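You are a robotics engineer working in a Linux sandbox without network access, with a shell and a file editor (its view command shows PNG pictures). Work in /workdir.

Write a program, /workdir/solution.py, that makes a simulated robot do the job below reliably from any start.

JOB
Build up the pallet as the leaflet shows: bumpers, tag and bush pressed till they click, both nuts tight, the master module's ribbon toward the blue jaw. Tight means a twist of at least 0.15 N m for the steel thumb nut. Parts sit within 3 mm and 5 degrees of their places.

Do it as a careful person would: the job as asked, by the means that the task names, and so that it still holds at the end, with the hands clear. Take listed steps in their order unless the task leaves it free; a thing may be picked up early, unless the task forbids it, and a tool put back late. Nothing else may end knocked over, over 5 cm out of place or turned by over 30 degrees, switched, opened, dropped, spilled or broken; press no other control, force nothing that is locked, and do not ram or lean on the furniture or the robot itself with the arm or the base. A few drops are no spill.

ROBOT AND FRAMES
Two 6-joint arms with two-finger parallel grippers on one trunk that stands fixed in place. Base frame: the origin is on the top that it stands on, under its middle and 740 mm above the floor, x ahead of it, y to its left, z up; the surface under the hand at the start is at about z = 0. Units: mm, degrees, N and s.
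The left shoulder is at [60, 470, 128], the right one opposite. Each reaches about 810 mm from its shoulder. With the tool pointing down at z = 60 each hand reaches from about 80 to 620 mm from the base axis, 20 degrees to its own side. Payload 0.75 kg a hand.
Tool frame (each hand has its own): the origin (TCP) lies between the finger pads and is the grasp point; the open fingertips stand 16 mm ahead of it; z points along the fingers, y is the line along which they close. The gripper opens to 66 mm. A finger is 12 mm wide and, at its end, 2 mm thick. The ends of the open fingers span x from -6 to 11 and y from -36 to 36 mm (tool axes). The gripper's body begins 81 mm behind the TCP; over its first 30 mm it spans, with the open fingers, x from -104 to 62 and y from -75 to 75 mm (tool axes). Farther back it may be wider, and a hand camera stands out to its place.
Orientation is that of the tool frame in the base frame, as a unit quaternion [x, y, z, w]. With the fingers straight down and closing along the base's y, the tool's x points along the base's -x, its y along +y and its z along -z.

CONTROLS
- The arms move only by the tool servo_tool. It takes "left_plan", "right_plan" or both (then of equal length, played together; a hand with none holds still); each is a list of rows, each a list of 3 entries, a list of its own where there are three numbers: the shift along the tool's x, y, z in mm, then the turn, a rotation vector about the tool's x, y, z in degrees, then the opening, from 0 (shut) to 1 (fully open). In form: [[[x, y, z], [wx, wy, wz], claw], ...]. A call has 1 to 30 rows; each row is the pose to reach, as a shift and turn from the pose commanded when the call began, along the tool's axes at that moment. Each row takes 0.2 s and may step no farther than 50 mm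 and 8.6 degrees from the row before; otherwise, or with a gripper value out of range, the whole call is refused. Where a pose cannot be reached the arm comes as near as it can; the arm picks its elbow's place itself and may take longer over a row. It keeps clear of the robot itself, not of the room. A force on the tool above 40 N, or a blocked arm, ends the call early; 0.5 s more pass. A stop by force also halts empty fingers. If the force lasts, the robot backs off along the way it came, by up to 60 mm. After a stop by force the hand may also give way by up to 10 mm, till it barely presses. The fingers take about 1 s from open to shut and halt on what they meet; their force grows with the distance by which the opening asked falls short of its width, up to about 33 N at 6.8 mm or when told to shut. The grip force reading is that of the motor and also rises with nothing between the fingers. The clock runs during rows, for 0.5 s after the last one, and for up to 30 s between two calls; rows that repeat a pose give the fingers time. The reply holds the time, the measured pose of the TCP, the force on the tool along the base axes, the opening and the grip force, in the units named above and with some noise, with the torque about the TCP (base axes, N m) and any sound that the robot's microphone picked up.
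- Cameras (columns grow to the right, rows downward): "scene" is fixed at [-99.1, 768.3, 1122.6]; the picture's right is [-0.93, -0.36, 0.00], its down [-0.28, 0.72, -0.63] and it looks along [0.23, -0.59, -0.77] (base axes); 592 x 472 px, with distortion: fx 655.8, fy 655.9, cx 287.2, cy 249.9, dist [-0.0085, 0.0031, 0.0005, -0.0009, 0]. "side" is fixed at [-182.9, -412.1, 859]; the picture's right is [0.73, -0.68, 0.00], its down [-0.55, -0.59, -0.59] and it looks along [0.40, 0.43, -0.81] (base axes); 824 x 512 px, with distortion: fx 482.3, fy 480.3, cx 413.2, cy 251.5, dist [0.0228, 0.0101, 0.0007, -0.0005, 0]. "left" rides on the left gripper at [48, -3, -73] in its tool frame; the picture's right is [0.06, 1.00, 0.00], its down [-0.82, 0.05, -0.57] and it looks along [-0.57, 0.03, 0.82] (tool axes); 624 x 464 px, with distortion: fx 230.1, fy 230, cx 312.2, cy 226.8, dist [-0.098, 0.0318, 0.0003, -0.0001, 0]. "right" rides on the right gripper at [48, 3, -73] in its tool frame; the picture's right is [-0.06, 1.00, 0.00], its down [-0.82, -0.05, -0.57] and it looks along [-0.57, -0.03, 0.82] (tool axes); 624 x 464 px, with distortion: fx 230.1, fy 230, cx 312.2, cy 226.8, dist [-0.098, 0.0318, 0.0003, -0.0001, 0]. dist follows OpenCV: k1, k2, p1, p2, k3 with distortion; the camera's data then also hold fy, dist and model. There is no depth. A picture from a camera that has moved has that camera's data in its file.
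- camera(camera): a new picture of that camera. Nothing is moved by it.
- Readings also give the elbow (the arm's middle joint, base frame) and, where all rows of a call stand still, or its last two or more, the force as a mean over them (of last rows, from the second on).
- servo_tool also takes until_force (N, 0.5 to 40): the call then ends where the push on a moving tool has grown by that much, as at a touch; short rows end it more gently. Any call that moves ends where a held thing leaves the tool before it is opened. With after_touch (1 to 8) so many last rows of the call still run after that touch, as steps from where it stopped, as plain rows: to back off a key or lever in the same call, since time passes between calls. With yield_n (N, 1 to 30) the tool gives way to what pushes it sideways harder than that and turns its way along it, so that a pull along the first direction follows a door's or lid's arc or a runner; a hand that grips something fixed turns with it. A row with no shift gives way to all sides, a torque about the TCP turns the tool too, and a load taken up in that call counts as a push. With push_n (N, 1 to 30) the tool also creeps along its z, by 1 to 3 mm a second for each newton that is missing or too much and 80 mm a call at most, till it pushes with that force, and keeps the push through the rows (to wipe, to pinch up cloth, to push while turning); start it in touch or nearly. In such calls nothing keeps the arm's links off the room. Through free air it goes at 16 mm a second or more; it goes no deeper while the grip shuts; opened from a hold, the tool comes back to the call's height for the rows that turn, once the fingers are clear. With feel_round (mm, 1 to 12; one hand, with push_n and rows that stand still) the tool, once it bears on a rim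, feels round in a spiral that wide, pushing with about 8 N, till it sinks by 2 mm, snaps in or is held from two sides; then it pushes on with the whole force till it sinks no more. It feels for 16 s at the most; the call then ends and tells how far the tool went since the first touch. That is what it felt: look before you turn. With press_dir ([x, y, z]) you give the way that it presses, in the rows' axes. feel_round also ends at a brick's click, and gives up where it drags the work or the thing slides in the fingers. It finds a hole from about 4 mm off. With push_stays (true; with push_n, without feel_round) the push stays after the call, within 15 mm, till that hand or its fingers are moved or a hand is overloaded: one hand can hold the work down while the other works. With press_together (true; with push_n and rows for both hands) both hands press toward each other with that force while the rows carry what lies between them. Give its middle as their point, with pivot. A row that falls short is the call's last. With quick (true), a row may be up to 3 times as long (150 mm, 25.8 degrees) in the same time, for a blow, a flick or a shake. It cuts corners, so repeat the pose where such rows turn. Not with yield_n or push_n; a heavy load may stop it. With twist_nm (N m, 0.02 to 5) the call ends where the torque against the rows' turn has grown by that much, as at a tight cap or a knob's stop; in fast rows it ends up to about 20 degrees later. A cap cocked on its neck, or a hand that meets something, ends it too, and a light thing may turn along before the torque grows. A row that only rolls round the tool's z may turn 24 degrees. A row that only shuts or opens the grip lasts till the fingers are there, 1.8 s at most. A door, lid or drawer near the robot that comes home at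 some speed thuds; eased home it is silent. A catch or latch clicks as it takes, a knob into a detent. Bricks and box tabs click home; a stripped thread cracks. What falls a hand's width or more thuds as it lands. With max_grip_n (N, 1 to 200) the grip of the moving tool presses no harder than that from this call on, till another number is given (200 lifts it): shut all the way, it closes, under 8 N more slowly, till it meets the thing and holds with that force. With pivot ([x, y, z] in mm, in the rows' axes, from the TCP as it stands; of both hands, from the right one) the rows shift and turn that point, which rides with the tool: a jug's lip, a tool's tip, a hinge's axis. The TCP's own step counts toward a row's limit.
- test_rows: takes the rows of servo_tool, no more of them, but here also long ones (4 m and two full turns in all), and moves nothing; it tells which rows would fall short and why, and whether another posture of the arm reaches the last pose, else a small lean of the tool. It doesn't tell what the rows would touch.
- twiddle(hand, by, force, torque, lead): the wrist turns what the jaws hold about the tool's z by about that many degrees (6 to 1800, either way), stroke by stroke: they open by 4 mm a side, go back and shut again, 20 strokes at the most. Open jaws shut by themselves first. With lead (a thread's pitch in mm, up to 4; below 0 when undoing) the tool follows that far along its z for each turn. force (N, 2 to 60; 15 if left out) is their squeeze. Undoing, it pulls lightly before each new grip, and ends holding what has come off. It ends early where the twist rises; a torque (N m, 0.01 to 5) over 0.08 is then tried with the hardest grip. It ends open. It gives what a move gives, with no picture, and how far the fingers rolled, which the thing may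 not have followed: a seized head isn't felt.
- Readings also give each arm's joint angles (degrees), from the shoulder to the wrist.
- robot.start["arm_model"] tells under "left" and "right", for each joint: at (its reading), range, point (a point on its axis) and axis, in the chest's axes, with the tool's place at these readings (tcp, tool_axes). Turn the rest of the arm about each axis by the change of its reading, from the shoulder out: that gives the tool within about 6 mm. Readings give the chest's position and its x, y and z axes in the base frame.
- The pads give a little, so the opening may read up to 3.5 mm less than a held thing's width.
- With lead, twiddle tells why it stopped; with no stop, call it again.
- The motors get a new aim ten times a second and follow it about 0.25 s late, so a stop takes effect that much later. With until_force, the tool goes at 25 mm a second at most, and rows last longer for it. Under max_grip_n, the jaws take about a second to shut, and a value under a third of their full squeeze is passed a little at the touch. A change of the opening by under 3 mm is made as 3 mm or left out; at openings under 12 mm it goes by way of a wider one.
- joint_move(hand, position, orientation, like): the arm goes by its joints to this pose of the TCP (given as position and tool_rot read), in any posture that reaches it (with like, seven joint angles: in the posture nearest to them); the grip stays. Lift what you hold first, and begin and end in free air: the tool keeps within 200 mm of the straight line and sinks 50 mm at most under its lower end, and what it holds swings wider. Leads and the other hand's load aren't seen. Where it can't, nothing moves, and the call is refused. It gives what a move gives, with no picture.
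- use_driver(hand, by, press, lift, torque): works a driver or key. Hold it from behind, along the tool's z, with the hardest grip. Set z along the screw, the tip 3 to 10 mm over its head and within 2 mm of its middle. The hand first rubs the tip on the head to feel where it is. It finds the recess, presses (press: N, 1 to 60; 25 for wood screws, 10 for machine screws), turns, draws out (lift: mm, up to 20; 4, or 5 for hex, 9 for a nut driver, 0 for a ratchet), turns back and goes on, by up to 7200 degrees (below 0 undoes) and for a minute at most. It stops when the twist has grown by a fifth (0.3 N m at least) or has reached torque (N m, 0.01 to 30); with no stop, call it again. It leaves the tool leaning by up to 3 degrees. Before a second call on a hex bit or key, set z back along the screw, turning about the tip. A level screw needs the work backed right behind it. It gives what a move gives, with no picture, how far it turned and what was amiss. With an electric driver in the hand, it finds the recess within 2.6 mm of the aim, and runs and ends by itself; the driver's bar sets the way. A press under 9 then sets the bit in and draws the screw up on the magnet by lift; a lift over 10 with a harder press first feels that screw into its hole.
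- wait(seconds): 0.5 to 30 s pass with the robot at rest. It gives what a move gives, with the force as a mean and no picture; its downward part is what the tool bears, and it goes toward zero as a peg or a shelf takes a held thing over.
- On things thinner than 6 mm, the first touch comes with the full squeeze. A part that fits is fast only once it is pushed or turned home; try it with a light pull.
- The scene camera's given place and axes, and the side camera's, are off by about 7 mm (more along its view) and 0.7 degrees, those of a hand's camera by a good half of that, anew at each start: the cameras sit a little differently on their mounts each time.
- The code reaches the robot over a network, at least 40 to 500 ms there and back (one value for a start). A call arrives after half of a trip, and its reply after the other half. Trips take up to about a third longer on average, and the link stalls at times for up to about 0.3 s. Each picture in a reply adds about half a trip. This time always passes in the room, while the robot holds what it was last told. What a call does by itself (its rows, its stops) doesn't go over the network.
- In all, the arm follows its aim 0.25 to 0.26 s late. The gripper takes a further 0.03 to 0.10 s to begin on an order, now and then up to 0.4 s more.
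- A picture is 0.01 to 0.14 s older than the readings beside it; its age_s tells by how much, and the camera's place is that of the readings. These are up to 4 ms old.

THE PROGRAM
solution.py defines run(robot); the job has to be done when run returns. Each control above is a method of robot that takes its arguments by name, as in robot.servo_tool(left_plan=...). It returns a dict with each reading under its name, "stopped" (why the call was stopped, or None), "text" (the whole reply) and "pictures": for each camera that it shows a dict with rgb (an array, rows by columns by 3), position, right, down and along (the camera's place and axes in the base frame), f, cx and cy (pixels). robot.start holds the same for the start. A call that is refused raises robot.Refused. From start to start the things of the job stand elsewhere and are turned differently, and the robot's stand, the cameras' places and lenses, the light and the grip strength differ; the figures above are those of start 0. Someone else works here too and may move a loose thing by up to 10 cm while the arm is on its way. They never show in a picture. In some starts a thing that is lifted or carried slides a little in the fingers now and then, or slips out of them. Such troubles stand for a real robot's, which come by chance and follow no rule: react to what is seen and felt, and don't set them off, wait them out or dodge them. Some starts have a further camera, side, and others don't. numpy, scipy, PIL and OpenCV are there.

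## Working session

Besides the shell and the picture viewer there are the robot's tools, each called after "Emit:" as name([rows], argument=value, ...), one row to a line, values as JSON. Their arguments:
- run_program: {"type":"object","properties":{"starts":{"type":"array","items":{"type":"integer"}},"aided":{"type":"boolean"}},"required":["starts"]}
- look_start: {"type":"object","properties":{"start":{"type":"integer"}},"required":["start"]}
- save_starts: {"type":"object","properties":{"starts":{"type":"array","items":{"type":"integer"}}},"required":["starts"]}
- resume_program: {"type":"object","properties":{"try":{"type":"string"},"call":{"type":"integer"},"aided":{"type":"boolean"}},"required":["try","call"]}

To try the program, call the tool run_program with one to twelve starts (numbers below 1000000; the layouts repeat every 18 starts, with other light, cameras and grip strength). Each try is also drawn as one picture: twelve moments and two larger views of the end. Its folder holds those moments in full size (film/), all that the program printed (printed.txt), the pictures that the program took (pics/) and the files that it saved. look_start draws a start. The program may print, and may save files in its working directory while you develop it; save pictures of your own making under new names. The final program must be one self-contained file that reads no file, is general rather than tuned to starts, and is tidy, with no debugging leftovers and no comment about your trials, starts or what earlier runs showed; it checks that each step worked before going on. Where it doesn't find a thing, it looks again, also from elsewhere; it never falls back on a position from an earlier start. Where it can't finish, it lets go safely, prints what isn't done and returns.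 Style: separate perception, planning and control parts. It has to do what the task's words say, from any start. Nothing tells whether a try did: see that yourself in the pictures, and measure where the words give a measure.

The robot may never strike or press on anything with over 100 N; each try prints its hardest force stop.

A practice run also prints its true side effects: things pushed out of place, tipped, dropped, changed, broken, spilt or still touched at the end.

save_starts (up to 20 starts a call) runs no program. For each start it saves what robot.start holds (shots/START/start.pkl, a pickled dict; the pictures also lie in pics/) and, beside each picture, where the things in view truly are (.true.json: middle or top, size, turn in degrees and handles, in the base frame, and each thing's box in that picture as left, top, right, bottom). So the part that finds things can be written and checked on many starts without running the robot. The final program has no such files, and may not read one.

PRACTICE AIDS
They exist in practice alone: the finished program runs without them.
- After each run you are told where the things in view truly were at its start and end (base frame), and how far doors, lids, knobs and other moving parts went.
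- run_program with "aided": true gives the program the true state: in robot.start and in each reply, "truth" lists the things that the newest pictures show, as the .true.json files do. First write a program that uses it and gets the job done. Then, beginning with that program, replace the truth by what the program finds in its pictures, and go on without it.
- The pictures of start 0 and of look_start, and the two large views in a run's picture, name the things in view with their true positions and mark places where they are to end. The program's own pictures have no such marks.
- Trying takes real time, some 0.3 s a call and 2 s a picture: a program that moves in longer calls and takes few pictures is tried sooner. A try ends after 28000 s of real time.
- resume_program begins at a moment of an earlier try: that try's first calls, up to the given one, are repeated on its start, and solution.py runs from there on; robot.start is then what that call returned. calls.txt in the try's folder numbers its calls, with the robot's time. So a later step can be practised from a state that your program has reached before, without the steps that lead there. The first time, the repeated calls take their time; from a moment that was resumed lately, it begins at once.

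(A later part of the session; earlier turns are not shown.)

```bash
cd /workdir; cat src/45_views.py src/47_workplace.py
```

```text
# ======================================================================================
# Perception: finding things in the picture of a hand's camera
# ======================================================================================

class View:
    """A hand camera's picture and where it was taken from."""

    def __init__(self, picture, calibration, side, angles, opening):
        self.picture, self.calibration = picture, calibration
        self.side, self.angles = side, angles
        self.fingers = gripper_shape(opening)

    @property
    def tool(self):
        return self.calibration.tool(self.side, self.angles)

    @property
    def camera(self):
        return self.calibration.camera(self.side, self.angles)

    def in_the_way(self, things):
        """The fingers and the given (shape, pose) pairs, as a Fit takes them."""
        back = inverse(self.camera)
        return [(self.fingers, inverse(self.calibration.mount(self.side)), 1.0)] + [
            (shape, back @ placed, 1.2) for shape, placed in things]

    def fit(self, shape, guess, spread, things=()):
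        """A Fit for a guess in the base frame; its result in that frame is `placed`."""
        fit = Fit(self.picture, shape, inverse(self.camera) @ guess, spread,
                  self.in_the_way(things))
        fit.placed = self.camera @ fit.pose
        return fit

    def support(self, shape, placed, things=()):
        """How well the picture bears out a shape at just this pose."""
        return Outline(self.picture, shape, inverse(self.camera) @ placed,
                       self.in_the_way(things), 3).support()

    def sight_fingers(self):
        fit = Fit(self.picture, self.fingers, *self.calibration.expectation(self.side, None))
        if fit.support > 0.5:
            self.calibration.add(self.side, None, fit)
        return fit

    def sight_pallet(self, shape, things=(), least=0.5):
        """Corrects the calibration by the pallet; tells whether it was where expected."""
        fit = Fit(self.picture, shape, *self.calibration.expectation(self.side, self.angles),
                  self.in_the_way(things))
        seen = fit.support > least and fit.count > 60
        if not seen or fit.surprise > 3: trace("pallet", self.side, fit.support, fit.count, fit.count and fit.surprise)  #dev
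        if seen:
            self.calibration.add(self.side, self.angles, fit)
        return seen

    def shows(self, points):
        """The pixels of points in the base frame, and whether the fingers leave them free."""
        seen = carry(inverse(self.camera), points)
        pixels = self.picture.project(seen)
        free = (seen[:, 2] > 0.5 * np.hypot(seen[:, 0], seen[:, 1])) & self.picture.inside(pixels)
        mount = self.calibration.mount(self.side)
        free[free] = ~self.fingers.hides(carry(mount, seen[free]), mount[:3, 3], 2.0)
        return pixels, free

    def has_colours(self, kind, placed, hidden_counts=False):
        """Whether a part of this kind at this pose would explain the colours seen there."""
        def borne_out(paint):
            pixels, free = self.shows(carry(placed, paint.spots))
            if free.mean() < 0.7:
                return hidden_counts
            free &= ~kind.shape.hides(paint.spots + (0, 0, 1.2), eye, 0.0)
            return free.sum() < 4 or paint.suits(
                np.median(self.picture.colours(pixels[None, free])[0], axis=0))

        eye = (inverse(placed) @ self.camera)[:3, 3]
        return all(borne_out(paint) for paint in kind.paints)


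class TopView:
    """A view redrawn from above, true to scale on a level plane. Columns run along the
    base's x and rows along its y."""

    def __init__(self, view, height, pitch, centre=None, radius=300):
        eye = view.camera[:3, 3]
        if centre is None:
            centre, radius = eye[:2], min(radius, 1.25 * (eye[2] - height))
        self.pitch, self.corner = pitch, np.asarray(centre[:2]) - radius
        knots = np.linspace(0, 2 * radius, 81)
        x, y = np.meshgrid(self.corner[0] + knots, self.corner[1] + knots)
        pixels, free = view.shows(np.c_[x.ravel(), y.ravel(), np.full(x.size, height)])
        table = np.c_[pixels, free].reshape(81, 81, 3).astype(np.float32)
        at = np.arange(0, 2 * radius, pitch, dtype=np.float32) * np.float32(40 / radius)
        table = cv2.remap(table, *np.meshgrid(at, at), cv2.INTER_LINEAR)
        column, row, width, height = cv2.boundingRect((table[:, :, 2] > 0.6).astype(np.uint8))
        table = table[row:row + max(height, 1), column:column + max(width, 1)]
        self.corner = self.place(row, column)
        self.valid = table[:, :, 2] > 0.6
        self.image = view.picture.colours(table[:, :, :2])

    def place(self, row, column):
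        return self.corner + self.pitch * np.hstack([column, row])


def peaks_of(score, apart, most):
    """Rows and columns of the highest local maxima."""
    crest = cv2.dilate(score, np.ones((2 * apart + 1, 2 * apart + 1), np.uint8))
    rows, columns = np.nonzero((score == crest) & (score > 0))
    order = np.argsort(-score[rows, columns])[:most]
    return list(zip(rows[order], columns[order]))


def find_pallet(view, shape, least=0.72):
    """Looks for a dark square of the pallet's size and returns the best Fit there, if any."""
    top = TopView(view, DECK, 4.0, view.camera[:3, 3], 360)
    valid = top.valid.astype(np.float32)
    shade = np.log(top.image.max(2).clip(20, None))
    dark = np.tanh(4 * (np.percentile(shade[top.valid], 65) - 0.4 - shade)) * valid
    offsets = np.stack(np.meshgrid(*[np.arange(-36, 37) * top.pitch] * 2), axis=2)
    yaws, scores = np.arange(0, 90, 5), []
    for yaw in yaws:
        reach = np.abs(offsets @ turn((0, 0, yaw))[:2, :2]).max(2)
        pattern = np.select([reach < 80, reach < 104], [1, -1], 0).astype(np.float32)
        scores.append(cv2.filter2D(dark, -1, pattern, borderType=cv2.BORDER_CONSTANT))
    scores = np.array(scores, np.float32)
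    for row, column in peaks_of(scores.max(0), 15, 2):
        yaw = yaws[scores[:, row, column].argmax()]
        fits = [view.fit(shape, flat_pose(*top.place(row, column), 0, yaw + quarter),
                         variances(6, 6, 8, 3.5, 3.5, 2.5)) for quarter in (0, 90, 180, 270)]
        fits = [view.fit(shape, fit.placed, variances(2, 2, 3, 1.5, 1.5, 1)) for fit in fits]
        best = max(fits, key=lambda fit: fit.support)
        if best.support > least and best.count > 120:
            return best
    return None


def face_pattern(kind, yaw, pitch):
    """The edge field of a part's face as seen from above."""
    points, tangents, _ = kind.shape.edge_points(np.array([0, 0, 1e4]), 0.5e-4 * pitch)
    on_face = np.abs(points[:, 2] - kind.face) < 2.5
    spin = turn((0, 0, yaw))[:2, :2].T
    half = int(kind.radius / pitch) + 2
    cells = np.rint(points[on_face, :2] @ spin / pitch).astype(int) + half
    pattern = np.zeros((2 * half + 1, 2 * half + 1, 2), np.float32)
    np.add.at(pattern, (cells[:, 1], cells[:, 0]), -doubled(tangents[on_face, :2] @ spin))
    return pattern / on_face.sum()


def likely_places(view, kind, floor, centre, radius):
    """Poses at which the edges of a kind's face match the picture, the best first."""
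    pitch = max(0.8, (view.camera[2, 3] - floor) / 220)
    top = TopView(view, floor + kind.face, pitch, centre, radius)
    field = edge_field(top.image, 0.9, 7.0) * top.valid[:, :, None]
    step = np.clip(170 / kind.radius, 2.5, 12)
    yaws = np.linspace(0, 180, int(180 / step), endpoint=False) if kind.period else np.zeros(1)
    best = np.zeros(top.valid.shape, np.float32)
    best_yaw = best.copy()
    for yaw in yaws:
        pattern = face_pattern(kind, yaw, pitch)
        score = sum(cv2.filter2D(field[:, :, k], -1, pattern[:, :, k]) for k in (0, 1))
        best_yaw[score > best], best = yaw, np.maximum(best, score)
    return [flat_pose(*top.place(row, column), floor, best_yaw[row, column] + flip)
            for row, column in peaks_of(best * (best > 0.12), 5, 25)
            for flip in ((0, 180) if kind.period == 360 else (0,))]


def find_parts(view, kinds, floor=3.0, centre=None, radius=300):
    """The parts of the given kinds that stand upright at about the floor's height."""
    found = []
    for kind in kinds:
        guesses = [guess for guess in likely_places(view, kind, floor, centre, radius)
                   if view.has_colours(kind, guess)]
        for guess in guesses[:6]:
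            fit = view.fit(kind.shape, guess,
                           variances(1.5, 1.5, 2.5, 0.7, 0.7, 3 if kind.period else 0.1))
            if fit.support > kind.least and fit.count > 20 and view.has_colours(kind, fit.placed):
                found.append(Part(kind, fit.placed, fit.spread, fit.support))
    return without_overlaps(found)


def overlap(first, second):
    """Whether the middle of either part lies within the plan of the other."""
    def within(part, other):
        x, y, _ = np.abs(carry(inverse(other.pose), part.position))
        return x < other.kind.length / 2 + 3 and y < other.kind.breadth / 2 + 3
    return within(first, second) or within(second, first)


def without_overlaps(parts):
    kept = []
    for part in sorted(parts, key=lambda part: -part.merit):
        if not any(overlap(part, other) for other in kept):
            kept.append(part)
    return kept


# ======================================================================================
# Perception: what is known of the workplace
# ======================================================================================

class Workplace:
    """The pallet with what is mounted on it, the loose parts, and where the table is bare."""

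    BARE_CENTRE, BARE_RADIUS, BARE_PITCH = np.array([260.0, 0.0]), 240, 4.0
    LEAFLET_GAP = 170.0     # the leaflet stands at least this far behind the pallet's middle

    def __init__(self, calibration):
        self.calibration = calibration
        self.base_shape = pallet_shape()
        self.mounted = {}       # the pose of each step's part in the pallet's axes
        self.loose = []
        self.pallet_known = True
        self.refused = []       # sides and tool poses at which an arm fell short
        cells = int(2 * self.BARE_RADIUS / self.BARE_PITCH)
        self.bare = np.zeros((cells, cells), bool)

    @property
    def pallet(self):
        return self.calibration.pallet

    def seat(self, step):
        if step.host is None:
            return self.pallet @ step.seat
        return self.pallet @ self.mounted[step.host] @ inverse(step.host.seat) @ step.seat

    def mounted_things(self, *but):
        return [(step.kind.shape, self.pallet @ placed)
                for step, placed in self.mounted.items() if step not in but]

    def things(self, but=None):
        return ([(self.base_shape, self.pallet)] + self.mounted_things()
                + [(part.kind.shape, part.pose) for part in self.loose if part is not but])

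    def over_pallet(self, position, margin=0.0):
        return np.abs(carry(inverse(self.pallet), position)[:2]).max() < 80 + margin

    def top_along(self, start, end, radius):
        """The height of the highest thing within the radius of a level way."""
        posts = [(part.position, part.kind.radius, part.position[2] + part.kind.height)
                 for part in self.loose]
        posts += [((self.pallet @ placed)[:3, 3], step.kind.radius, placed[2, 3] + step.kind.height)
                  for step, placed in self.mounted.items()]
        posts += [(self.pallet[:3, 3], 115, 23)]
        posts += [(carry(self.pallet, (x, 0, 0)), 5, 50) for x in (-58, 58)]
        way, top = end[:2] - start[:2], 14.0
        for position, size, height in posts:
            share = np.clip((position[:2] - start[:2]) @ way / (way @ way + 1e-6), 0, 1)
            if norm(start[:2] + share * way - position[:2]) < radius + size:
                top = max(top, height)
        return top

    # ---- the pallet and what is on it

    def see_pallet(self, view, extra=()):
        """Follows the pallet, which slides when it is pushed; tells whether it was seen."""
        for slide in (0.7, 5.0):
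            self.calibration.loosen(slide)
            if view.sight_pallet(self.base_shape, self.mounted_things() + list(extra)):
                self.pallet_known = True
                return True
        self.pallet_known = False
        return False

    def find_pallet_anew(self, view):
        """Looks all over a picture for the pallet with what is mounted on it."""
        assembly = pallet_shape()
        for step, placed in self.mounted.items():
            assembly.add(step.kind.shape, placed)
        fit = find_pallet(view, assembly, 0.58)
        if fit:
            self.calibration.loosen(5.0)
            self.calibration.expect_pallet(fit.placed)
        return bool(fit) and self.see_pallet(view)

    def see_host(self, view, step, extra=()):
        """Measures where the part that carries a step's seat lies within its play."""
        host = step.host
        fit = view.fit(host.kind.shape, self.pallet @ self.mounted[host],
                       variances(0.5, 0.5, 0.2, 0.1, 0.1, 0.5 if host.kind.period else 0.1),
                       self.mounted_things(host) + list(extra))
        trace("host", fit.support, fit.count, twist_between(self.pallet @ host.seat, fit.placed))  #dev
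        if fit.support > host.kind.least and fit.count > 30:
            self.mount(host, fit.placed)

    def mount(self, step, placed):
        local = inverse(self.pallet) @ placed
        yaw = wrap(yaw_of(local), step.kind.period) if step.kind.period else 0.0
        self.mounted[step] = flat_pose(*local[:2, 3], step.seat[2, 3], yaw)

    def see_at_seat(self, view, step, height):
        """The step's part as it is seen at about this height over its seat, or None."""
        kind, things = step.kind, [(self.base_shape, self.pallet)] + self.mounted_things(step)
        spin = 2.0 if kind.period else 0.1
        guess = pose((0, 0, height)) @ self.seat(step)
        close, wide = (view.fit(kind.shape, guess, spread, things)
                       for spread in (variances(0.8, 0.8, 1.2, 1.5, 1.5, spin),
                                      variances(3, 3, 4, 9, 9, 2 * spin)))
        trace("at seat", [(f.support, f.count, twist_between(self.seat(step), f.placed)) for f in (close, wide)])  #dev
        fit = wide if wide.support > max(close.support + 0.15, kind.least + 0.1) else close
        if fit.support > 0.65 * kind.least and (view.has_colours(kind, fit.placed, True)
                                                or view.has_colours(kind, guess, True)):
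            return Part(kind, fit.placed, fit.spread, fit.support)
        return None

    # ---- loose parts

    def see_parts(self, view, kinds):
        """Notes the parts of these kinds that lie about; returns them."""
        found = [part for part in find_parts(view, kinds) if not self.over_pallet(part.position)
                 and part.position[0] < self.pallet[0, 3] + self.LEAFLET_GAP]
        found = [part for part in found if not any(
            overlap(part, old) and old.kind is not part.kind and old.merit > part.merit
            for old in self.loose)]
        self.loose = found + [old for old in self.loose
                              if not any(overlap(part, old) for part in found)]
        trace("found", [(p.kind.name[-6:], p.support) for p in found])  #dev
        return found

    def see_again(self, view, part, slip):
        """Refines a part's pose, which may be off by `slip` more than thought; tells whether
        the part is still there."""
        kind = part.kind
        spread = part.spread + variances(slip, slip, slip / 2, slip / 6, slip / 6,
                                         slip / 2 if kind.period else 0.1)
        fit = view.fit(kind.shape, part.pose, spread, self.things(part))
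        trace("again", kind.name, fit.support, fit.count, twist_between(part.pose, fit.placed))  #dev
        if fit.support < 0.72:
            rivals = find_parts(view, [kind], part.position[2], part.position, kind.radius + 25)
            if any(rival.support > fit.support + 0.1 and overlap(rival, part)
                   and norm(rival.position[:2] - fit.placed[:2, 3]) > 2 for rival in rivals):
                return False
        if fit.support < 0.9 * kind.least or not view.has_colours(kind, fit.placed, True):
            return False
        part.pose, part.spread, part.support = fit.placed, fit.spread, fit.support
        return True

    def see_held(self, view, held):
        """Measures how a part lies in the fingers; tells whether it is seen there."""
        kind, things = held.kind, self.mounted_things()
        if held.support:
            support = view.support(kind.shape, view.tool @ held.pose, things)
            trace("still", support, held.support)  #dev
            if support > 0.78 * held.support:
                return True
        spin = 0.7 if kind.period else 0.1
        close, wide = (view.fit(kind.shape, view.tool @ held.squared(), spread, things)
                       for spread in (variances(0.9, 0.4, 0.9, 0.8, 2.5, spin),
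                                      variances(3, 0.5, 3, 1.2, 10, spin)))
        fit = wide if wide.support > max(close.support + 0.06, kind.least) else close
        trace("held", [close.support, wide.support], fit.count, twist_between(view.tool @ held.meant, fit.placed))  #dev
        if fit.support < 0.7 * kind.least:
            return False
        held.pose, held.support = inverse(view.tool) @ fit.placed, fit.support
        return True

    # ---- the bare table

    def see_table(self, views):
        """Marks the cells that show the colour of the table behind the pallet."""
        tops = [TopView(view, 0, self.BARE_PITCH, self.BARE_CENTRE, self.BARE_RADIUS)
                for view in views]
        for top in tops:
            rows, columns = np.nonzero(top.valid)
            places = top.place(rows[:, None], columns[:, None])
            colours = top.image[top.valid]
            tints = colours / (colours.sum(1, keepdims=True) + 1)
            x, y = (places - self.pallet[:2, 3]).T
            beside = (np.abs(x) > 120) & (np.abs(x) < 160) & (np.abs(y) < 70)
            if beside.sum() > 40:
                alike = np.linalg.norm(tints - np.median(tints[beside], axis=0), axis=1) < 0.035
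                alike &= colours.sum(1) > 0.65 * np.median(colours[beside].sum(1))
                self.bare[self._cells(places[alike])] = True

    def _cells(self, places):
        cells = np.rint((places - self.BARE_CENTRE + self.BARE_RADIUS) / self.BARE_PITCH)
        cells = cells.astype(int).clip(0, len(self.bare) - 1)
        return cells[..., 1], cells[..., 0]

    def room_at(self, places):
        """How far the table is bare round these places."""
        bare = cv2.medianBlur(self.bare.astype(np.uint8), 3)
        room = cv2.distanceTransform(np.pad(bare[1:-1, 1:-1], 1), cv2.DIST_L2, 5)
        room = room[self._cells(places)] * self.BARE_PITCH
        for part in self.loose:
            room = np.minimum(room, np.linalg.norm(places - part.position[:2], axis=-1)
                              - part.kind.radius)
        return room
```

```bash
cd /workdir; cat src/50_planning.py src/60_arm.py
```

```text
# ======================================================================================
# Planning: which hand takes which part where, and how it is turned
# ======================================================================================

PICK_GAP, RELEASE_GAP = 16.0, 11.0      # how much wider than a part the fingers open
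NEVER = 1000.0                          # the cost of what can't be done


def grasp_on(kind, placed, grip):
    """The tool's pose for taking a part, turned by `grip` against it. A nut is held near the
    axis that the wrist rolls about, other parts in the middle of the fingertips."""
    middle = 1.5 if kind is NUT else TIP_X
    foot = carry(placed, (0, 0, kind.height / 2)) - (0, 0, kind.height / 2)
    return flat_pose(*foot, yaw_of(placed) + grip) @ pose((middle, 0, kind.hold + TIP_Z)) @ DOWN


def equal_turns(kind):
    return np.arange(0, 360, kind.period or 15)


def finger_points(opening):
    """Points round the lower part of both fingers, in the tool's axes."""
    return np.array([(x, side * (opening / 2 + y), TIP_Z - up)
                     for up in (0, 7, 14, 22, 32, 45) for side in (1, -1)
                     for x in (-1.5 - 0.37 * up, TIP_X, 8.4 + 0.2 * up)
                     for y in (0.1 * up, 2 + 0.44 * up)])


class Transfer:
    """A hand takes a part, whose axes are first turned by `source_turn`, with the given grip.
    It goes to a step's seat, turned by `seat_turn`, or else to a spot on the table."""

    def __init__(self, cost, side, part, grip, source_turn, step=None, seat_turn=0.0, spot=None):
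        self.cost, self.side, self.part, self.grip = cost, side, part, grip
        self.source_turn, self.step, self.seat_turn, self.spot = source_turn, step, seat_turn, spot


class Planner:
    BODY = np.array([(x, y, -81) for x in np.linspace(-104, 75, 7) for y in np.linspace(-75, 75, 7)])

    def __init__(self, workplace, chains):
        self.workplace, self.chains = workplace, chains

    def strain(self, side, tool, least_slack=0.0):
        """A cost for how near a pose comes to the arm's limits, the robot or the leaflet."""
        chain = self.chains[side]
        roll = abs(wrap(yaw_of(tool @ DOWN) - chain.heading(tool[:3, 3])))
        slack = chain.slack(pose((0, 0, 12)) @ tool)
        if roll > 166 or slack < least_slack:
            return NEVER
        body = carry(tool, self.BODY)
        behind = body - self.workplace.pallet[:3, 3]
        gaps = [np.linalg.norm(body[:, :2], axis=1).min() - 45,
                chain.span(tool[:3, 3]) - 138 - 50 * np.sin(min(roll, 90) * RAD),
                (self.workplace.LEAFLET_GAP + 0.3 * body[:, 2] - behind[:, 0]
                 + np.maximum(np.abs(behind[:, 1]) - 260, 0)).min()]
        gaps += [-10 for other, there in self.workplace.refused if other == side
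                 and norm(there[:2, 3] - tool[:2, 3]) < 25
                 and abs(yaw_of(there @ inverse(tool))) < 20]
        return (2 * sum(max(10 - gap, 0) for gap in gaps) + 0.3 * max(roll - 150, 0)
                + 0.3 * max(40 - slack, 0) + 0.01 * (600 - slack))

    def crowding(self, tool, opening, things):
        """A cost for how near the open fingers come to other things."""
        points = carry(tool, finger_points(opening))
        gap = min([shape.clearance(carry(inverse(placed), points)).min()
                   for shape, placed in things if norm(placed[:2, 3] - tool[:2, 3]) < 170] + [99])
        return 2 * max(6 - gap, 0) + 10 * max(1 - gap, 0)

    def grasp_costs(self, side, kind, placed, grip, gap, things, least_slack=0.0):
        """The cost of holding a part at a pose, for each turn that leaves it the same."""
        costs = []
        for angle in equal_turns(kind):
            tool = grasp_on(kind, placed @ flat_pose(0, 0, 0, angle), grip)
            cost = self.strain(side, tool, least_slack)
            if cost < NEVER:
                cost += self.crowding(tool, min(kind.width + gap, FULL_OPENING), things)
            costs.append(cost)
        return np.array(costs)

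    def seat_costs(self, side, step, grip):
        """As above at a seat, where the camera should stand over the pallet's middle."""
        kind, seat = step.kind, self.workplace.seat(step)
        costs = self.grasp_costs(side, kind, seat, grip, RELEASE_GAP,
                                 self.workplace.mounted_things(step, step.host), 10)
        entry = pose((0, 0, step.entry - seat[2, 3])) @ grasp_on(kind, seat, grip)
        costs += NEVER * (self.chains[side].slack(entry) < 10)
        x, y = step.seat[:2, 3]
        askew = np.abs(wrap(equal_turns(kind) + grip - np.arctan2(y, x) / RAD))
        return costs + askew * (0.08 if np.hypot(x, y) > 30 else 0.0)

    def pick_costs(self, side, part, grip):
        return self.grasp_costs(side, part.kind, part.pose, grip, PICK_GAP,
                                self.workplace.things(part))

    def ways(self, kind):
        return [(side, grip) for side in self.chains
                for grip in ((0, 180) if kind.period == 360 else (0,))]

    def next_transfer(self, steps):
        """The easiest transfer that does one of the steps, or else prepares it; or None."""
        kind = steps[0].kind
        parts = [part for part in self.workplace.loose if part.kind is kind]
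        turns, direct = equal_turns(kind), []
        picks = {(part, way): self.pick_costs(way[0], part, way[1]) + 10 * (1 - part.support)
                 for part in parts for way in self.ways(kind)}
        seats = {(step, way): self.seat_costs(way[0], step, way[1])
                 for step in steps for way in self.ways(kind)}
        for (part, way), pick in picks.items():
            for step in steps:
                swing = (yaw_of(self.workplace.seat(step)) + turns[None]
                         - yaw_of(part.pose) - turns[:, None])
                costs = pick[:, None] + seats[step, way][None] + 0.015 * np.abs(wrap(swing))
                first, second = np.unravel_index(costs.argmin(), costs.shape)
                direct.append(Transfer(costs.min(), way[0], part, way[1], turns[first], step,
                                       turns[second]))
        best = min(direct, key=lambda transfer: transfer.cost, default=None)
        if best is None or best.cost < 60:
            return best
        onward = {way: min(seats[step, way].min() for step in steps) for way in self.ways(kind)}
        relay = self.relay(kind, picks, onward)
        best = relay if relay and relay.cost + 25 < best.cost else best
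        return best if best.cost < NEVER else None

    def stance(self, step):
        """The hand that best gets at a mounted part, and how it is turned against the seat."""
        costs = {side: self.seat_costs(side, step, 0) for side in self.chains}
        side = min(costs, key=lambda side: costs[side].min())
        return side, equal_turns(step.kind)[costs[side].argmin()]

    def relay(self, kind, picks, onward):
        """The easiest transfer to a bare spot from which a hand can go on to a seat."""
        things, turns, best = self.workplace.things(), equal_turns(kind), None
        for spot, tightness in self.bare_spots(kind):
            there = {(side, grip): self.grasp_costs(side, kind, spot, grip, PICK_GAP, things)
                     for side, grip in onward}
            rest = tightness + min(there[way].min() + onward[way] for way in onward)
            for (part, way), pick in picks.items():
                cost = pick.min() + there[way].min() + rest
                if best is None or cost < best.cost:
                    best = Transfer(cost, way[0], part, way[1], turns[pick.argmin()],
                                    spot=spot @ flat_pose(0, 0, 0, turns[there[way].argmin()]))
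        return best

    def bare_spots(self, kind):
        """Poses on the bare table within both hands' reach, each with a cost for tightness."""
        x, y = np.meshgrid(np.arange(110, 420, 8.0), np.arange(-120, 121, 8.0))
        places = np.c_[x.ravel(), y.ravel()]
        slack = np.array([min(chain.slack(hand_pose((*place, 45), 0))
                              for chain in self.chains.values()) for place in places])
        places, slack = places[slack > 5], slack[slack > 5]
        wide = min(kind.width + PICK_GAP, FULL_OPENING) / 2 + 4
        outline = np.array([(i * kind.length / 2, j * kind.breadth / 2, 0)
                            for i in np.linspace(-1, 1, 9) for j in (-1, 0, 1)]
                           + [(i, j * wide, 0) for i in (-6, 6) for j in (-1, 1)])
        spots = []
        for yaw in range(0, kind.period or 1, 15):
            if kind.period:
                room = self.workplace.room_at(
                    places[:, None] + carry(flat_pose(0, 0, 0, yaw), outline)[:, :2]).min(1)
            else:
                room = self.workplace.room_at(places) - wide
            tightness = 2 * np.maximum(16 - room, 0) + NEVER * (room < 4)
            rank = (tightness + 0.3 * np.maximum(40 - slack, 0)
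                    + np.maximum(165 - np.linalg.norm(places, axis=1), 0))
            spots += [(flat_pose(*places[k], 0, yaw), tightness[k])
                      for k in np.argsort(rank)[:3 if kind.period else 8] if rank[k] < NEVER]
        return spots


# ======================================================================================
# Control: one arm
# ======================================================================================

class Arm:
    """Moves the tool to true poses. Each joint trails its aim by an amount that depends on
    the way it last went, so the aim is set joint by joint, with that play taken up."""

    ROW_MM, ROW_DEG = 46.0, 8.0

    def __init__(self, robot, side, chain, calibration):
        self.robot, self.side, self.chain, self.calibration = robot, side, chain, calibration
        self.opening = FULL_OPENING
        self.read(robot.start)
        self.aim = self.angles.copy()
        self.bias = np.zeros(6)
        self.sounds = []

    # ---- readings

    def read(self, reply):
        side = self.side
        self.reply = reply
        told = np.array(reply[side + "_joint angles"], float)[Chain.JOINTS]
        T, J = self.chain.forward(told)
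        rotation = Rotation.from_quat(reply[side + "_tool_rot"]).as_matrix()
        miss = np.r_[reply[side + "_position"] - T[:3, 3], turn_vector(rotation @ T[:3, :3].T)]
        weight = np.array([1, 1, 1, 1.5, 1.5, 1.5])[:, None]
        self.angles = told + np.linalg.solve(J.T @ (weight * J) + 2 * np.eye(6),
                                             (weight * J).T @ miss)
        self.width = float(reply[side + "_gripper_width"])
        self.grip_force = float(reply[side + "_gripper_force"])
        self.force = np.array(reply[side + "_wrist_force"], float)
        self.torque = np.array(reply[side + "_torque"], float)
        return reply

    def listen(self, reply):
        if reply.get("heard"):
            self.sounds.append(str(reply["heard"]))

    def view_in(self, reply):
        return View(Picture(reply["pictures"][self.side]), self.calibration, self.side,
                    self.angles, self.width)

    def look(self):
        reply = self.robot.camera(camera=self.side)
        self.robot.note(angles=self.angles, width=self.width, side=self.side, cal=self.calibration.values.copy())  #dev
        self.listen(reply)
        return self.view_in(reply)

    @property
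    def tool(self):
        return self.calibration.tool(self.side, self.angles)

    def angles_for(self, goal, near):
        """The readings at which the tool is truly at the goal."""
        offsets = self.calibration.offsets(self.side, near)
        true = self.chain.solve(goal, near + offsets)
        return true - self.calibration.offsets(self.side, true - offsets)

    # ---- the joints' play

    def play(self, angles):
        """How far each joint stands from its aim when it rises, and when it falls."""
        shoulder, elbow = -self.chain.forward(angles)[1][2, 1:3] / RAD / 300
        rising = np.array([-0.18, 0.12 * shoulder - 0.15, -0.1, -0.18, -0.3, -0.25])
        falling = np.array([0.15, 1.58 * shoulder + 0.1, 0.9 * elbow, 0.2, 0.25, 0.2])
        return rising + self.bias, falling + self.bias

    def learn_play(self, before):
        rising, falling = self.play(self.angles)
        lag, went = self.angles - self.aim, self.angles - before
        edge = np.where(went > 0, rising, falling)
        moved = np.abs(went) > (0.1, 0.25, 0.25, 0.4, 0.4, 0.4)
        self.bias += 0.7 * np.where(moved, lag - edge, lag - np.clip(lag, rising, falling))

    def resync(self):
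        """After the robot has changed its aim by itself."""
        self.bias[:] = 0
        self.aim = self.angles - np.mean(self.play(self.angles), axis=0)

    # ---- moving

    def servo(self, twists, aim, **options):
        """Plays rows that end at the given joint aim; tells whether nothing stopped them."""
        claw = float(np.clip(self.opening / FULL_OPENING, 0, 1))
        rows = [[t[:3].tolist(), t[3:].tolist(), claw] for t in twists]
        reply = self.read(self.robot.servo_tool(**{self.side + "_plan": rows}, **options))
        self.aim = aim
        self.listen(reply)
        if reply["stopped"] or any("out of reach" in key for key in reply):
            self.resync()
            return False
        return True

    def send(self, aims):
        """Plays a list of joint aims as rows."""
        steps, last = [], self.aim
        for aim in aims:
            step = twist_between(self.chain.place(last), self.chain.place(aim))
            count = int(max(norm(step[:3]) / self.ROW_MM, norm(step[3:]) / self.ROW_DEG)) + 1
            steps += [last + (aim - last) * (k + 1) / count for k in range(count)]
            last = aim
        for first in range(0, len(steps), 30):
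            origin = self.chain.place(self.aim)
            twists = [twist_between(origin, self.chain.place(aim))
                      for aim in steps[first:first + 30]]
            if not self.servo(twists, steps[first:first + 30][-1]):
                return False
        return True

    def aims_along(self, path, ignore):
        """Aims that lead the joints through a list of readings; the first takes up play."""
        aims, here, aim = [], self.angles, self.aim
        for angles in path:
            change = angles - here
            going = np.abs(change) > ignore
            lag = np.where(change > 0, *self.play(angles))
            if not aims:
                aims.append(np.where(going, here - lag, aim))
            here = np.where(going, angles, here)
            aim = np.where(going, angles - lag, aim)
            aims.append(aim)
        return aims

    def path_to(self, goals, speed):
        """Readings along straight lines through the goals, with the wrist kept in range."""
        path, start, angles = [], self.tool, self.angles
        for goal in goals:
            ends = []
            for T in (start, goal):
                yaw = yaw_of(T @ DOWN)
                lean = turn_vector(T[:3, :3] @ hand_pose((0, 0, 0), yaw)[:3, :3].T)
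                ends.append(np.r_[T[:3, 3], lean, wrap(yaw - self.chain.heading(T[:3, 3]))])
            change = twist_between(start, goal)
            count = int(max(norm(change[:3]) / speed, norm(change[3:]) / 6.0,
                            abs(ends[1][6] - ends[0][6]) / 7.0)) + 1
            for k in range(count):
                mix = ends[0] + (ends[1] - ends[0]) * (k + 1) / count
                T = hand_pose(mix[:3], mix[6] + self.chain.heading(mix[:3]))
                angles = self.angles_for(pose(mix[:3], turn(mix[3:6]) @ T[:3, :3]), angles)
                path.append(angles)
            start = goal
        return path

    def move(self, *goals, speed=30.0, opening=None, rest=1):
        """Goes through the goals in free air; tells whether nothing stopped the arm."""
        if opening is not None:
            self.opening = opening
        path = self.path_to(goals, speed)
        before = path[-2] if len(path) > 1 else self.angles
        aims = self.aims_along(path, (0.02, 0.04, 0.04, 0.1, 0.1, 0.1))
        done = self.send(aims + aims[-1:] * rest)
        if done:
            self.learn_play(before)
        return done

    def nudge(self, shift, spin=0.0):
        """Adds a small shift and turn about the upright, both in base axes, to the aim."""
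        J = self.chain.forward(self.angles + self.calibration.offsets(self.side, self.angles))[1]
        change = np.linalg.solve(J, np.r_[shift, 0, 0, spin])
        aim = self.aim + change
        reversed_aim = self.angles + change - np.where(change > 0, *self.play(self.angles))
        if np.sign(change[0]) * (reversed_aim[0] - aim[0]) > 0 and abs(change[0]) > 0.06:
            aim[0] = reversed_aim[0]
        return self.send([aim])

    @property
    def rolled(self):
        """How far the wrist is rolled about the tool's z, which points down."""
        return self.chain.roll_sign * self.angles[5]

    def roll(self, by, pace=22.0, **options):
        shares = np.linspace(0, 1, int(abs(by) / pace) + 2)[1:]
        return self.servo(np.outer(shares, (0, 0, 0, 0, 0, by)),
                          self.aim + (0, 0, 0, 0, 0, self.chain.roll_sign * by), **options)

    def push(self, newtons):
        """Pushes along the tool's z."""
        self.servo(np.zeros((6, 6)), self.aim, push_n=newtons)
        self.resync()

    def set_opening(self, opening):
        self.opening = opening
        return self.send([self.aim])

    def bearing(self):
        """The upward force on the tool, as the shoulder's torque tells it."""
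        wrist = carry(self.tool, self.chain.wrist) - self.chain.shoulder
        outward = wrist[:2] / norm(wrist[:2])
        return self.force[2] - self.force[:2] @ outward * wrist[2] / norm(wrist[:2])
```

```bash
cd /workdir; cat src/30_edges.py src/40_calibration.py; cat dev/harness.py dev/build.sh
```

```text
# ======================================================================================
# Perception: pictures, and fitting shapes to their edges
# ======================================================================================

def edge_field(image, blur, half_contrast=12.0):
    """The edges of a colour image as vectors at twice the angle of their normals. Their
    length nears 1 for all edges that are well above the given contrast."""
    dx, dy = (cv2.Sobel(image, cv2.CV_32F, k, 1 - k, scale=1 / 8) for k in (1, 0))
    xx, yy, xy = ((a * b).sum(2) for a, b in ((dx, dx), (dy, dy), (dx, dy)))
    field = np.dstack([xx - yy, 2 * xy]) / (xx + yy + half_contrast ** 2)[:, :, None]
    return cv2.GaussianBlur(field, (0, 0), blur)


def doubled(normals):
    x, y = normals.T
    return np.c_[x * x - y * y, 2 * x * y]


class Picture:
    """A picture with its lens. Camera axes: x to the right, y down, z along the view."""

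    def __init__(self, data):
        self.rgb = np.asarray(data["rgb"])[:, :, :3]
        self.smooth = cv2.GaussianBlur(self.rgb.astype(np.float32), (0, 0), 0.6)
        self.height, self.width = self.rgb.shape[:2]
        self.focal = np.array([data["f"], data.get("fy", data["f"])], float)
        self.centre = np.array([data["cx"], data["cy"]], float)
        self.dist = np.array(data.get("dist", np.zeros(5)), float)
        axes = np.array([data["right"], data["down"], data["along"]], float).T
        self.given = pose(data["position"], Rotation.from_matrix(axes).as_matrix())
        self.edges = edge_field(self.smooth, 0.7)

    def project(self, points):
        depth = np.maximum(points[:, 2], 1e-3)
        x, y = points[:, 0] / depth, points[:, 1] / depth
        k1, k2, p1, p2, k3 = self.dist
        r2 = x * x + y * y
        gain = 1 + np.minimum(r2, 4) * (k1 + np.minimum(r2, 4) * (k2 + np.minimum(r2, 4) * k3))
        return np.c_[x * gain + 2 * p1 * x * y + p2 * (r2 + 2 * x * x),
                     y * gain + p1 * (r2 + 2 * y * y) + 2 * p2 * x * y] * self.focal + self.centre

    def inside(self, pixels, border=3):
        return ((pixels > border) & (pixels < (self.width - 1 - border,
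                                               self.height - 1 - border))).all(1)

    def rays(self, pixels):
        lens = np.array([[self.focal[0], 0, self.centre[0]], [0, self.focal[1], self.centre[1]],
                         [0, 0, 1]])
        pixels = np.asarray(pixels, float).reshape(-1, 1, 2)
        criteria = (cv2.TERM_CRITERIA_COUNT, 30, 0)
        flat = cv2.undistortPointsIter(pixels, lens, self.dist, None, None, criteria)[:, 0]
        return np.c_[flat, np.ones(len(flat))]

    def colours(self, pixels):
        """The colours at a 2-D array of pixel places."""
        return cv2.remap(self.smooth, pixels.astype(np.float32), None, cv2.INTER_CUBIC,
                         borderMode=cv2.BORDER_REPLICATE)


class Outline:
    """The visible edge points of a shape, each with the picture's contrast across it."""

    STEP = 0.5

    def __init__(self, picture, shape, placed, others, reach, spacing=2.5):
        eye = inverse(placed)[:3, 3]
        points, tangents, numbers = shape.edge_points(eye, spacing / picture.focal[0])
        seen = carry(placed, points)
        keep = (seen[:, 2] > 15) & picture.inside(picture.project(seen))
        keep &= ~shape.hides(points, eye, -0.12)
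        for other, where, margin in others:
            back = inverse(where)
            keep[keep] = ~other.hides(carry(back, seen[keep]), back[:3, 3], margin)
        self.faint = shape.contrast
        self.points, self.numbers, seen = points[keep], numbers[keep], seen[keep]
        self.count = len(seen)
        if not self.count:
            return
        self.pixels = picture.project(seen)
        rates = np.stack([(picture.project(seen + 0.01 * axis) - self.pixels) * 100
                          for axis in placed[:3, :3].T], axis=2)
        along = np.einsum("nij,nj->ni", rates, tangents[keep])
        along /= np.linalg.norm(along, axis=1, keepdims=True) + 1e-9
        self.normals = np.c_[along[:, 1], -along[:, 0]]
        by_shift = np.einsum("ni,nij->nj", self.normals, rates)
        self.jacobian = np.c_[by_shift, np.cross(self.points, by_shift) * RAD]
        self.flow = np.concatenate([rates, np.cross(self.points[:, None], rates) * RAD], axis=2)
        self.half = int(reach / self.STEP) + 2
        offsets = np.arange(-self.half - 1, self.half + 2) * self.STEP
        grid = self.pixels[:, None] + offsets[None, :, None] * self.normals[:, None]
        profile = sum(picture.colours(grid + s * along[:, None]) for s in (-0.9, 0, 0.9)) / 3
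        self.slope = profile[:, 2:] - profile[:, :-2]
        self.contrast = np.linalg.norm(self.slope, axis=2)

    def peaks(self):
        """Offsets and strengths of the contrast's maxima; the strength is 0 elsewhere."""
        left, mid, right = self.contrast[:, :-2], self.contrast[:, 1:-1], self.contrast[:, 2:]
        found = (mid > left) & (mid >= right)
        fine = 0.5 * (left - right) / np.minimum(left - 2 * mid + right, -1e-6)
        offsets = (np.arange(1 - self.half, self.half) + np.where(found, fine, 0)) * self.STEP
        return offsets, np.where(found, mid, 0)

    def matches(self, expected, width):
        """For each point the edge that best fits its expected offset, and a weight for it."""
        offsets, strength = self.peaks()
        merit = strength * np.exp(-0.5 * ((offsets - expected[:, None]) / (1.5 * width)) ** 2)
        pick = np.arange(self.count), merit.argmax(1)
        offset, strength = offsets[pick], strength[pick]
        weight = strength ** 4 / (strength ** 4 + self.faint ** 4)
        return offset, weight / (1 + ((offset - expected) / width) ** 2) ** 2

    def evidence(self, width):
        """Normal equations for the twist that moves the points onto their edges. Each edge
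        may lie a little to one side as a whole, which is left out of the evidence."""
        offset, weight = self.matches(np.zeros(self.count), width)
        weight = weight / max(0.3, width / 2) ** 2
        J = self.jacobian
        members = (self.numbers[:, None] == np.unique(self.numbers)) * weight[:, None]
        shared = J.T @ members
        scaled = shared / (members.sum(0) + 1 / max(0.15, width / 5) ** 2)
        return (J.T @ (weight[:, None] * J) - scaled @ shared.T,
                J.T @ (weight * offset) - scaled @ (members.T @ offset))

    def support(self):
        """The share of the points that lie on an edge."""
        return float(self.matches(np.zeros(self.count), 1.0)[1].mean()) if self.count else 0.0


class Fit:
    """The pose of a shape in the camera's axes that best suits the picture and a first guess.
    `spread` is the covariance of the guess, as a twist in the shape's axes."""

    FEWEST = 12

    def __init__(self, picture, shape, guess, spread, others=()):
        self.pose, self.information = guess, np.zeros((6, 6))
        self.support, self.count = 0.0, 0
        self.outline = None
        trust = np.linalg.inv(spread)
        if not self._search(picture, shape, spread, others):
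            return
        for width in (1.6, 1.0, 0.7, 0.55):
            outline = Outline(picture, shape, self.pose, others, 2 + 2 * width)
            if outline.count < self.FEWEST:
                return
            self.information, pull = outline.evidence(width)
            pull += trust @ twist_between(self.pose, guess)
            self.pose = nudged(self.pose, np.linalg.solve(self.information + trust, pull))
        self.outline = Outline(picture, shape, self.pose, others, 3)
        self.support, self.count = self.outline.support(), self.outline.count
        self.spread = np.linalg.inv(self.information + trust)
        moved = twist_between(guess, self.pose)
        self.surprise = float(np.sqrt(moved @ trust @ moved))

    def _search(self, picture, shape, spread, others):
        """Tries many poses about the guess, in ever narrower rounds."""
        draws = np.random.default_rng(0).normal(size=(2500, 6))
        draws[0] = 0
        root = np.linalg.cholesky(spread)
        for scale in (1.2, 0.5, 0.22, 0.1):
            outline = Outline(picture, shape, self.pose, others, 1, 3.5)
            if outline.count < self.FEWEST / 2:
                return False
            wander = scale * np.sqrt(((outline.jacobian @ root) ** 2).sum(1).mean())
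            if wander < 0.6:
                break
            field = cv2.GaussianBlur(picture.edges, (0, 0), max(0.3, wander / 7))
            twists = scale * draws @ root.T
            pixels = outline.pixels + (twists @ outline.flow.reshape(-1, 6).T).reshape(
                len(twists), -1, 2)
            found = cv2.remap(field, pixels.astype(np.float32), None, cv2.INTER_LINEAR)
            merit = found.reshape(len(twists), -1) @ doubled(outline.normals).ravel()
            merit *= 1 - 0.006 * scale ** 2 * (draws ** 2).sum(1)
            self.pose = nudged(self.pose, twists[merit.argmax()])
        return True


def variances(*deviations):
    return np.diag(np.square(np.array(deviations, float)))


# ======================================================================================
# Perception: where the hands truly are
# ======================================================================================

class Calibration:
    """Joint offsets, sag and camera mount of both arms, and the pallet's place, from
    sightings of the pallet and of the fingers."""

    ARM_SPREAD = np.array([2.5, 1.5, 1.5, 4.5, 2.5, 3.5,        # joint offsets
                           0.5, 0.5,                            # sag of shoulder and elbow
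                           2.6, 2.6, 5.0, 0.3, 0.3, 0.3])       # camera mount
    SIZE = len(ARM_SPREAD)
    DRIFT = np.array([0.03, 0.04, 0.06, 0.1, 0.1, 0.1])
    READING_SPREAD = np.array([0.15, 0.15, 0.2, 0.05, 0.05, 0.05])

    def __init__(self, chains, mounts):
        self.chains, self.mounts = chains, mounts
        self.slots = {side: k * self.SIZE for k, side in enumerate(chains)}
        self.covariance = variances(*self.ARM_SPREAD, *self.ARM_SPREAD, 30, 30, 10)
        self.values = np.zeros(len(self.covariance))
        self.loosen(0)

    def loosen(self, slide, side=None):
        """Sums up the sightings so far, and allows that the pallet may since have slid by
        some millimetres and that the given arm's offsets may have drifted."""
        drift = np.zeros(len(self.values))
        drift[-3:] = slide, slide, 0.6 * slide
        if side:
            drift[self.slots[side]:self.slots[side] + 6] = self.DRIFT
        self.covariance = self.covariance + variances(*drift)
        self.prior, self.trust = self.values.copy(), np.linalg.inv(self.covariance)
        self.sightings = []

    @property
    def pallet(self):
        x, y, yaw = self.values[-3:]
        return flat_pose(x, y, 0, yaw)

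    def expect_pallet(self, placed):
        self.prior[-3:] = self.values[-3:] = placed[0, 3], placed[1, 3], yaw_of(placed)

    def _own(self, side):
        return self.values[self.slots[side]:self.slots[side] + self.SIZE]

    def _levers(self, side, angles):
        J = self.chains[side].forward(angles)[1]
        return -J[2, 1:3] / RAD / 300 - (1.5, 1.0)

    def offsets(self, side, angles):
        own = self._own(side)
        offsets = own[:6].copy()
        offsets[1:3] += own[6:8] * self._levers(side, angles)
        return offsets

    def tool(self, side, angles):
        return self.chains[side].place(angles + self.offsets(side, angles))

    def mount(self, side):
        return nudged(self.mounts[side], self._own(side)[8:])

    def camera(self, side, angles):
        return self.tool(side, angles) @ self.mount(side)

    def predict(self, side, angles):
        """The pallet (the tool, if no angles are given) in the camera's axes, how its twist
        depends on the values, and how it depends on a twist of the tool."""
        slot, rates = self.slots[side], np.zeros((6, len(self.values)))
        if angles is None:
            seen, by_tool = inverse(self.mount(side)), np.zeros((6, 6))
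        else:
            T, J = self.chains[side].forward(angles + self.offsets(side, angles))
            seen = inverse(T @ self.mount(side)) @ self.pallet
            by_tool = -twist_map(inverse(self.pallet) @ pose(T[:3, 3]))
            rates[:, slot:slot + 6] = by_tool @ J
            rates[:, slot + 6:slot + 8] = by_tool @ J[:, 1:3] * self._levers(side, angles)
            rates[:3, -3:-1] = self.pallet[:2, :3].T
            rates[5, -1] = 1
        rates[:, slot + 8:slot + 14] = -twist_map(inverse(seen))
        return seen, rates, by_tool

    def expectation(self, side, angles, looseness=3.0):
        """A first guess and its covariance for a Fit of the pallet or of the fingers."""
        seen, rates, by_tool = self.predict(side, angles)
        noise = by_tool @ np.diag((looseness * self.READING_SPREAD) ** 2) @ by_tool.T
        return seen, rates @ self.covariance @ rates.T + noise + 1e-4 * np.eye(6)

    def add(self, side, angles, fit):
        self.sightings.append((side, angles, fit.pose, fit.information))
        for _ in range(3):
            self._improve()

    def _improve(self):
        normal, pull = self.trust.copy(), self.trust @ (self.prior - self.values)
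        for age, (side, angles, measured, information) in enumerate(reversed(self.sightings)):
            seen, rates, by_tool = self.predict(side, angles)
            noise = variances(0.1, 0.1, 0.1, 0.03, 0.03, 0.03)
            if angles is not None:
                noise = by_tool @ np.diag((1 + age) * self.READING_SPREAD ** 2) @ by_tool.T
            weight = np.linalg.solve(np.eye(6) + information @ noise, information)
            normal += rates.T @ weight @ rates
            pull += rates.T @ weight @ twist_between(seen, measured)
        self.covariance = np.linalg.inv(normal)
        self.values += self.covariance @ pull


import pickle, time, io, base64, zlib, traceback
np.set_printoptions(precision=1, suppress=True, linewidth=250)
ROBOT = None
def fmt(a):
    if isinstance(a, (float, np.floating)): return '%.2f' % a
    if isinstance(a, np.ndarray): return '[' + ' '.join('%.1f' % v for v in a.ravel()) + ']'
    if isinstance(a, (list, tuple)): return '(' + ' '.join(fmt(v) for v in a) + ')' if len(a) else ''
    return str(a)
def trace(*a):
    if ROBOT is not None and hasattr(ROBOT, 'log'):
        ROBOT.lines.append('%d %s' % (ROBOT.n, ' '.join(fmt(v) for v in a)))
def extra_keys(r):
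    return {k: v for k, v in r.items() if not k.startswith(('left_', 'right_', 'chest', 'left j', 'right j')) and k not in ('text', 'pictures', 'truth', 'time') and v is not None}
def things(r):
    t = r.get('truth') or []
    return t['things'] if isinstance(t, dict) else t
class Logged:
    def __init__(s, robot, n=0):
        s.r = robot; s.start = robot.start; s.Refused = robot.Refused; s.log = []; s.lines = []; s.n = n; s.truth = []
    def __getattr__(s, name):
        f = getattr(s.r, name)
        def g(**k):
            s.n += 1
            r = f(**k); light = dict(r)
            light['pictures'] = {c: {a: b for a, b in p.items() if a != 'rgb'} for c, p in (r.get('pictures') or {}).items()}
            s.log.append(dict(n=s.n, call=name, args=k, reply=light))
            if name == 'camera': s.truth = things(r)
            e = {a: b for a, b in extra_keys(r).items() if (a != 'heard' or 'snap' not in str(b)) and not a.startswith(('stops so','stopped in'))}
            if e and name != 'camera': trace('REPLY', name, e)
            return r
        return g
    def note(s, **k): s.log[-1].update(k)
    def save(s):
        pickle.dump(s.log, open('log.pkl', 'wb')); open('trace.txt', 'w').write('\n'.join(s.lines) + '\n')
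def dump_state(b):
    steps = [t for st in b.stages for t in st]
    class P(pickle.Pickler):
        def persistent_id(s, o):
            if o is ROBOT: return ('robot',)
            if o is b.stages: return ('stages',)
            if isinstance(o, Kind): return ('kind', o.name)
            if isinstance(o, Step): return ('step', steps.index(o))
            if o is b.workplace.base_shape: return ('base',)
            if isinstance(o, type) and globals().get(o.__name__) is o: return ('class', o.__name__)
    f = io.BytesIO(); P(f).dump(b); return f.getvalue()
def load_state(data, robot):
    stages = leaflet(); steps = [t for st in stages for t in st]
    class U(pickle.Unpickler):
        def persistent_load(s, p):
            return {'robot': lambda: robot, 'stages': lambda: stages, 'kind': lambda: [k for k in KINDS if k.name == p[1]][0],
                    'step': lambda: steps[p[1]], 'base': pallet_shape, 'class': lambda: globals()[p[1]]}[p[0]]()
    return U(io.BytesIO(data)).load()
STATES = {}
def checkpoint(what, *a):
    if what == 'state':
        STATES[ROBOT.n] = zlib.compress(dump_state(a[0])); trace('STATE')
    elif ROBOT.truth:
        hand, step = a; p = hand.workplace.seat(step)[:3, 3]
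        c = [t for t in ROBOT.truth if t['name'] == step.kind.name]
        if c:
            t = min(c, key=lambda t: norm(np.array(t['centre'][:2]) - p[:2]))
            trace('TRUTH', np.array(t['centre'][:2]) - p[:2], t['foot_top_z'], t['tilt'], t['yaw'])
RESUME = None
def experiment(builder): builder.build()
real_run = run
def run(robot):
    global ROBOT
    ROBOT = Logged(robot, RESUME[0] if RESUME else 0)
    try:
        if RESUME:
            b = load_state(zlib.decompress(base64.b64decode(RESUME[1])), ROBOT)
            try: experiment(b)
            except (Setback,DeadEnd) as e: print('Giving up', e)
            b.withdraw(); print('done', len(b.done))
        else: real_run(ROBOT)
    except Exception:
        trace(traceback.format_exc()); print(traceback.format_exc()[-600:])
    finally:
        ROBOT.save(); pickle.dump(STATES, open('states.pkl', 'wb'))
import builtins
def print(*a):
    trace('PRINT', *a); builtins.print(*a)
#!/bin/bash
# build.sh main_file : solution.py = sources + given main
cd /workdir; cat src/[0-8]*.py $@ > solution.py; python3 -c "import ast;ast.parse(open('solution.py').read())"
```

```bash
cd /workdir; grep -n "=====\|PRINT" runs/024_start14/trace.txt | cut -c1-160; cat dev/tr.py; cat dev/calls.py; cat dev/resume.py
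```

```text
11:37 ===== left corner bumper at (-66, 66) [217.3 471.0 4.7] 8.94
31:62 ===== right corner bumper at (66, -66) [148.8 -183.9 1.4] 9.72
55:92 ===== left corner bumper at (66, 66) [209.1 413.5 3.0] 12.43
79:123 ===== right (relay [158.0 48.0]) [119.3 -234.6 2.1] 19.56
92:145 ===== left corner bumper at (-66, -66) [157.6 47.1 0.6] 9.34
114:174 ===== right switch target at (26, -58) [258.3 -124.3 3.0] 25.86
135:203 ===== left data tag at (-26, -58) [202.5 351.0 3.6] 11.49
158:233 ===== right (relay [158.0 48.0]) [179.3 -130.3 1.6] 20.30
173:257 ===== left sleeve bush at (0, 58) [157.9 50.3 -0.2] 9.20
223:325 PRINT Trying again: the sleeve bush at (0, 58) doesn't sit in its place
225:325 ===== left sleeve bush at (0, 58) [337.1 98.8 15.5] 14.45
283:402 ===== left finish sleeve bush at (0, 58)
294:415 PRINT Trying again: the sleeve bush at (0, 58) doesn't click
296:415 ===== left finish sleeve bush at (0, 58)
308:427 ===== left spacer pillar at (-58, 0) [282.4 463.7 2.6] 8.93
337:461 ===== right spacer pillar at (58, 0) [175.5 -267.4 3.7] 13.79
366:495 ===== left nest plate at (0, 0) [335.9 385.6 6.9] 11.48
388:522 ===== left steel thumb nut at (-58, 0) [274.5 403.1 6.8] 12.24
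406:546 ===== left finish steel thumb nut at (-58, 0)
434:607 ===== right steel thumb nut at (58, 0) [205.5 -215.6 -0.1] 18.25
460:640 PRINT Trying again: the steel thumb nut at (58, 0) doesn't sit in its place
491:702 PRINT Giving up: no steel thumb nut is to be seen
492:703 PRINT Not done: steel thumb nut at (58, 0), nest insert at (-11.75, 0), jaw block at (19.25, 0), master module at (-11.75, 0), lens sleeve at (0, 58)
import sys,re
d=sys.argv[1]; lo,hi=(int(sys.argv[2]),int(sys.argv[3])) if len(sys.argv)>3 else (0,1e9)
skip=sys.argv[4].split(',') if len(sys.argv)>4 else []
out=[];last=''
for l in open(f'/workdir/runs/{d}/trace.txt'):
    l=l.rstrip(); m=re.match(r'(\d+) +(\S+) ?(.*)',l)
    if not m: out.append(l); continue
    n,k,r=int(m[1]),m[2],m[3]
    if not lo<=n<=hi or k in skip or k=='STATE': continue
    r=re.sub(r'-0\.0\b','0',r); r=re.sub(r'(\d)\.0\b(?!\d)',r'\1',r); r=re.sub(r'\b0\.(\d)',r'.\1',r)
    if k=='low':
        mm=re.match(r'\[(.*)\] (\S+) (\S+) ?(.*)',r); r='%s L%.0f%s'%(mm[1],float(mm[2]),mm[4])
        if last=='low': out[-1]+=' | '+r; continue
    last=k; out.append(f'{n} {k} {r}'[:400])
print('\n'.join(out))
exec(open('/workdir/dev/load.py').read())
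R=Run(sys.argv[1]); lo,hi=int(sys.argv[2]),int(sys.argv[3]); b=R.builder(lo); z0=None
cams=[k for k in R.cam if k<=lo]; b.calibration.values=R.cam[max(cams)][0]['cal'].copy()
for e in R.log:
    if lo<=e['n']<=hi and e['call']=='servo_tool':
        side='left' if 'left_plan' in e['args'] else 'right'; arm=b.hands[side].arm; arm.read(e['reply']); rows=e['args'][side+'_plan']
        if z0 is None: z0=arm.tool[:3,3].copy()
        print(e['n'],len(rows),fmt(np.array(rows[-1][0])),'%.2f'%rows[-1][2],{k:v for k,v in e['args'].items() if 'plan' not in k} or '','at',fmt(arm.tool[:3,3]-z0),'bear %.0f'%arm.bearing(),'F',fmt(arm.force),'w',arm.width,e['reply'].get('heard') or '',(e['reply']['stopped'] or '')[:30])
import sys,pickle,base64,subprocess
d,n=sys.argv[1],int(sys.argv[2]); S=pickle.load(open(f'/workdir/runs/{d}/states.pkl','rb'))
open('/tmp/resume_part.py','w').write('\nRESUME=(%d,%r)\n'%(n,base64.b64encode(S[n]).decode()))
subprocess.run(['/workdir/dev/build.sh','dev/harness.py','/tmp/resume_part.py']+sys.argv[3:])
```

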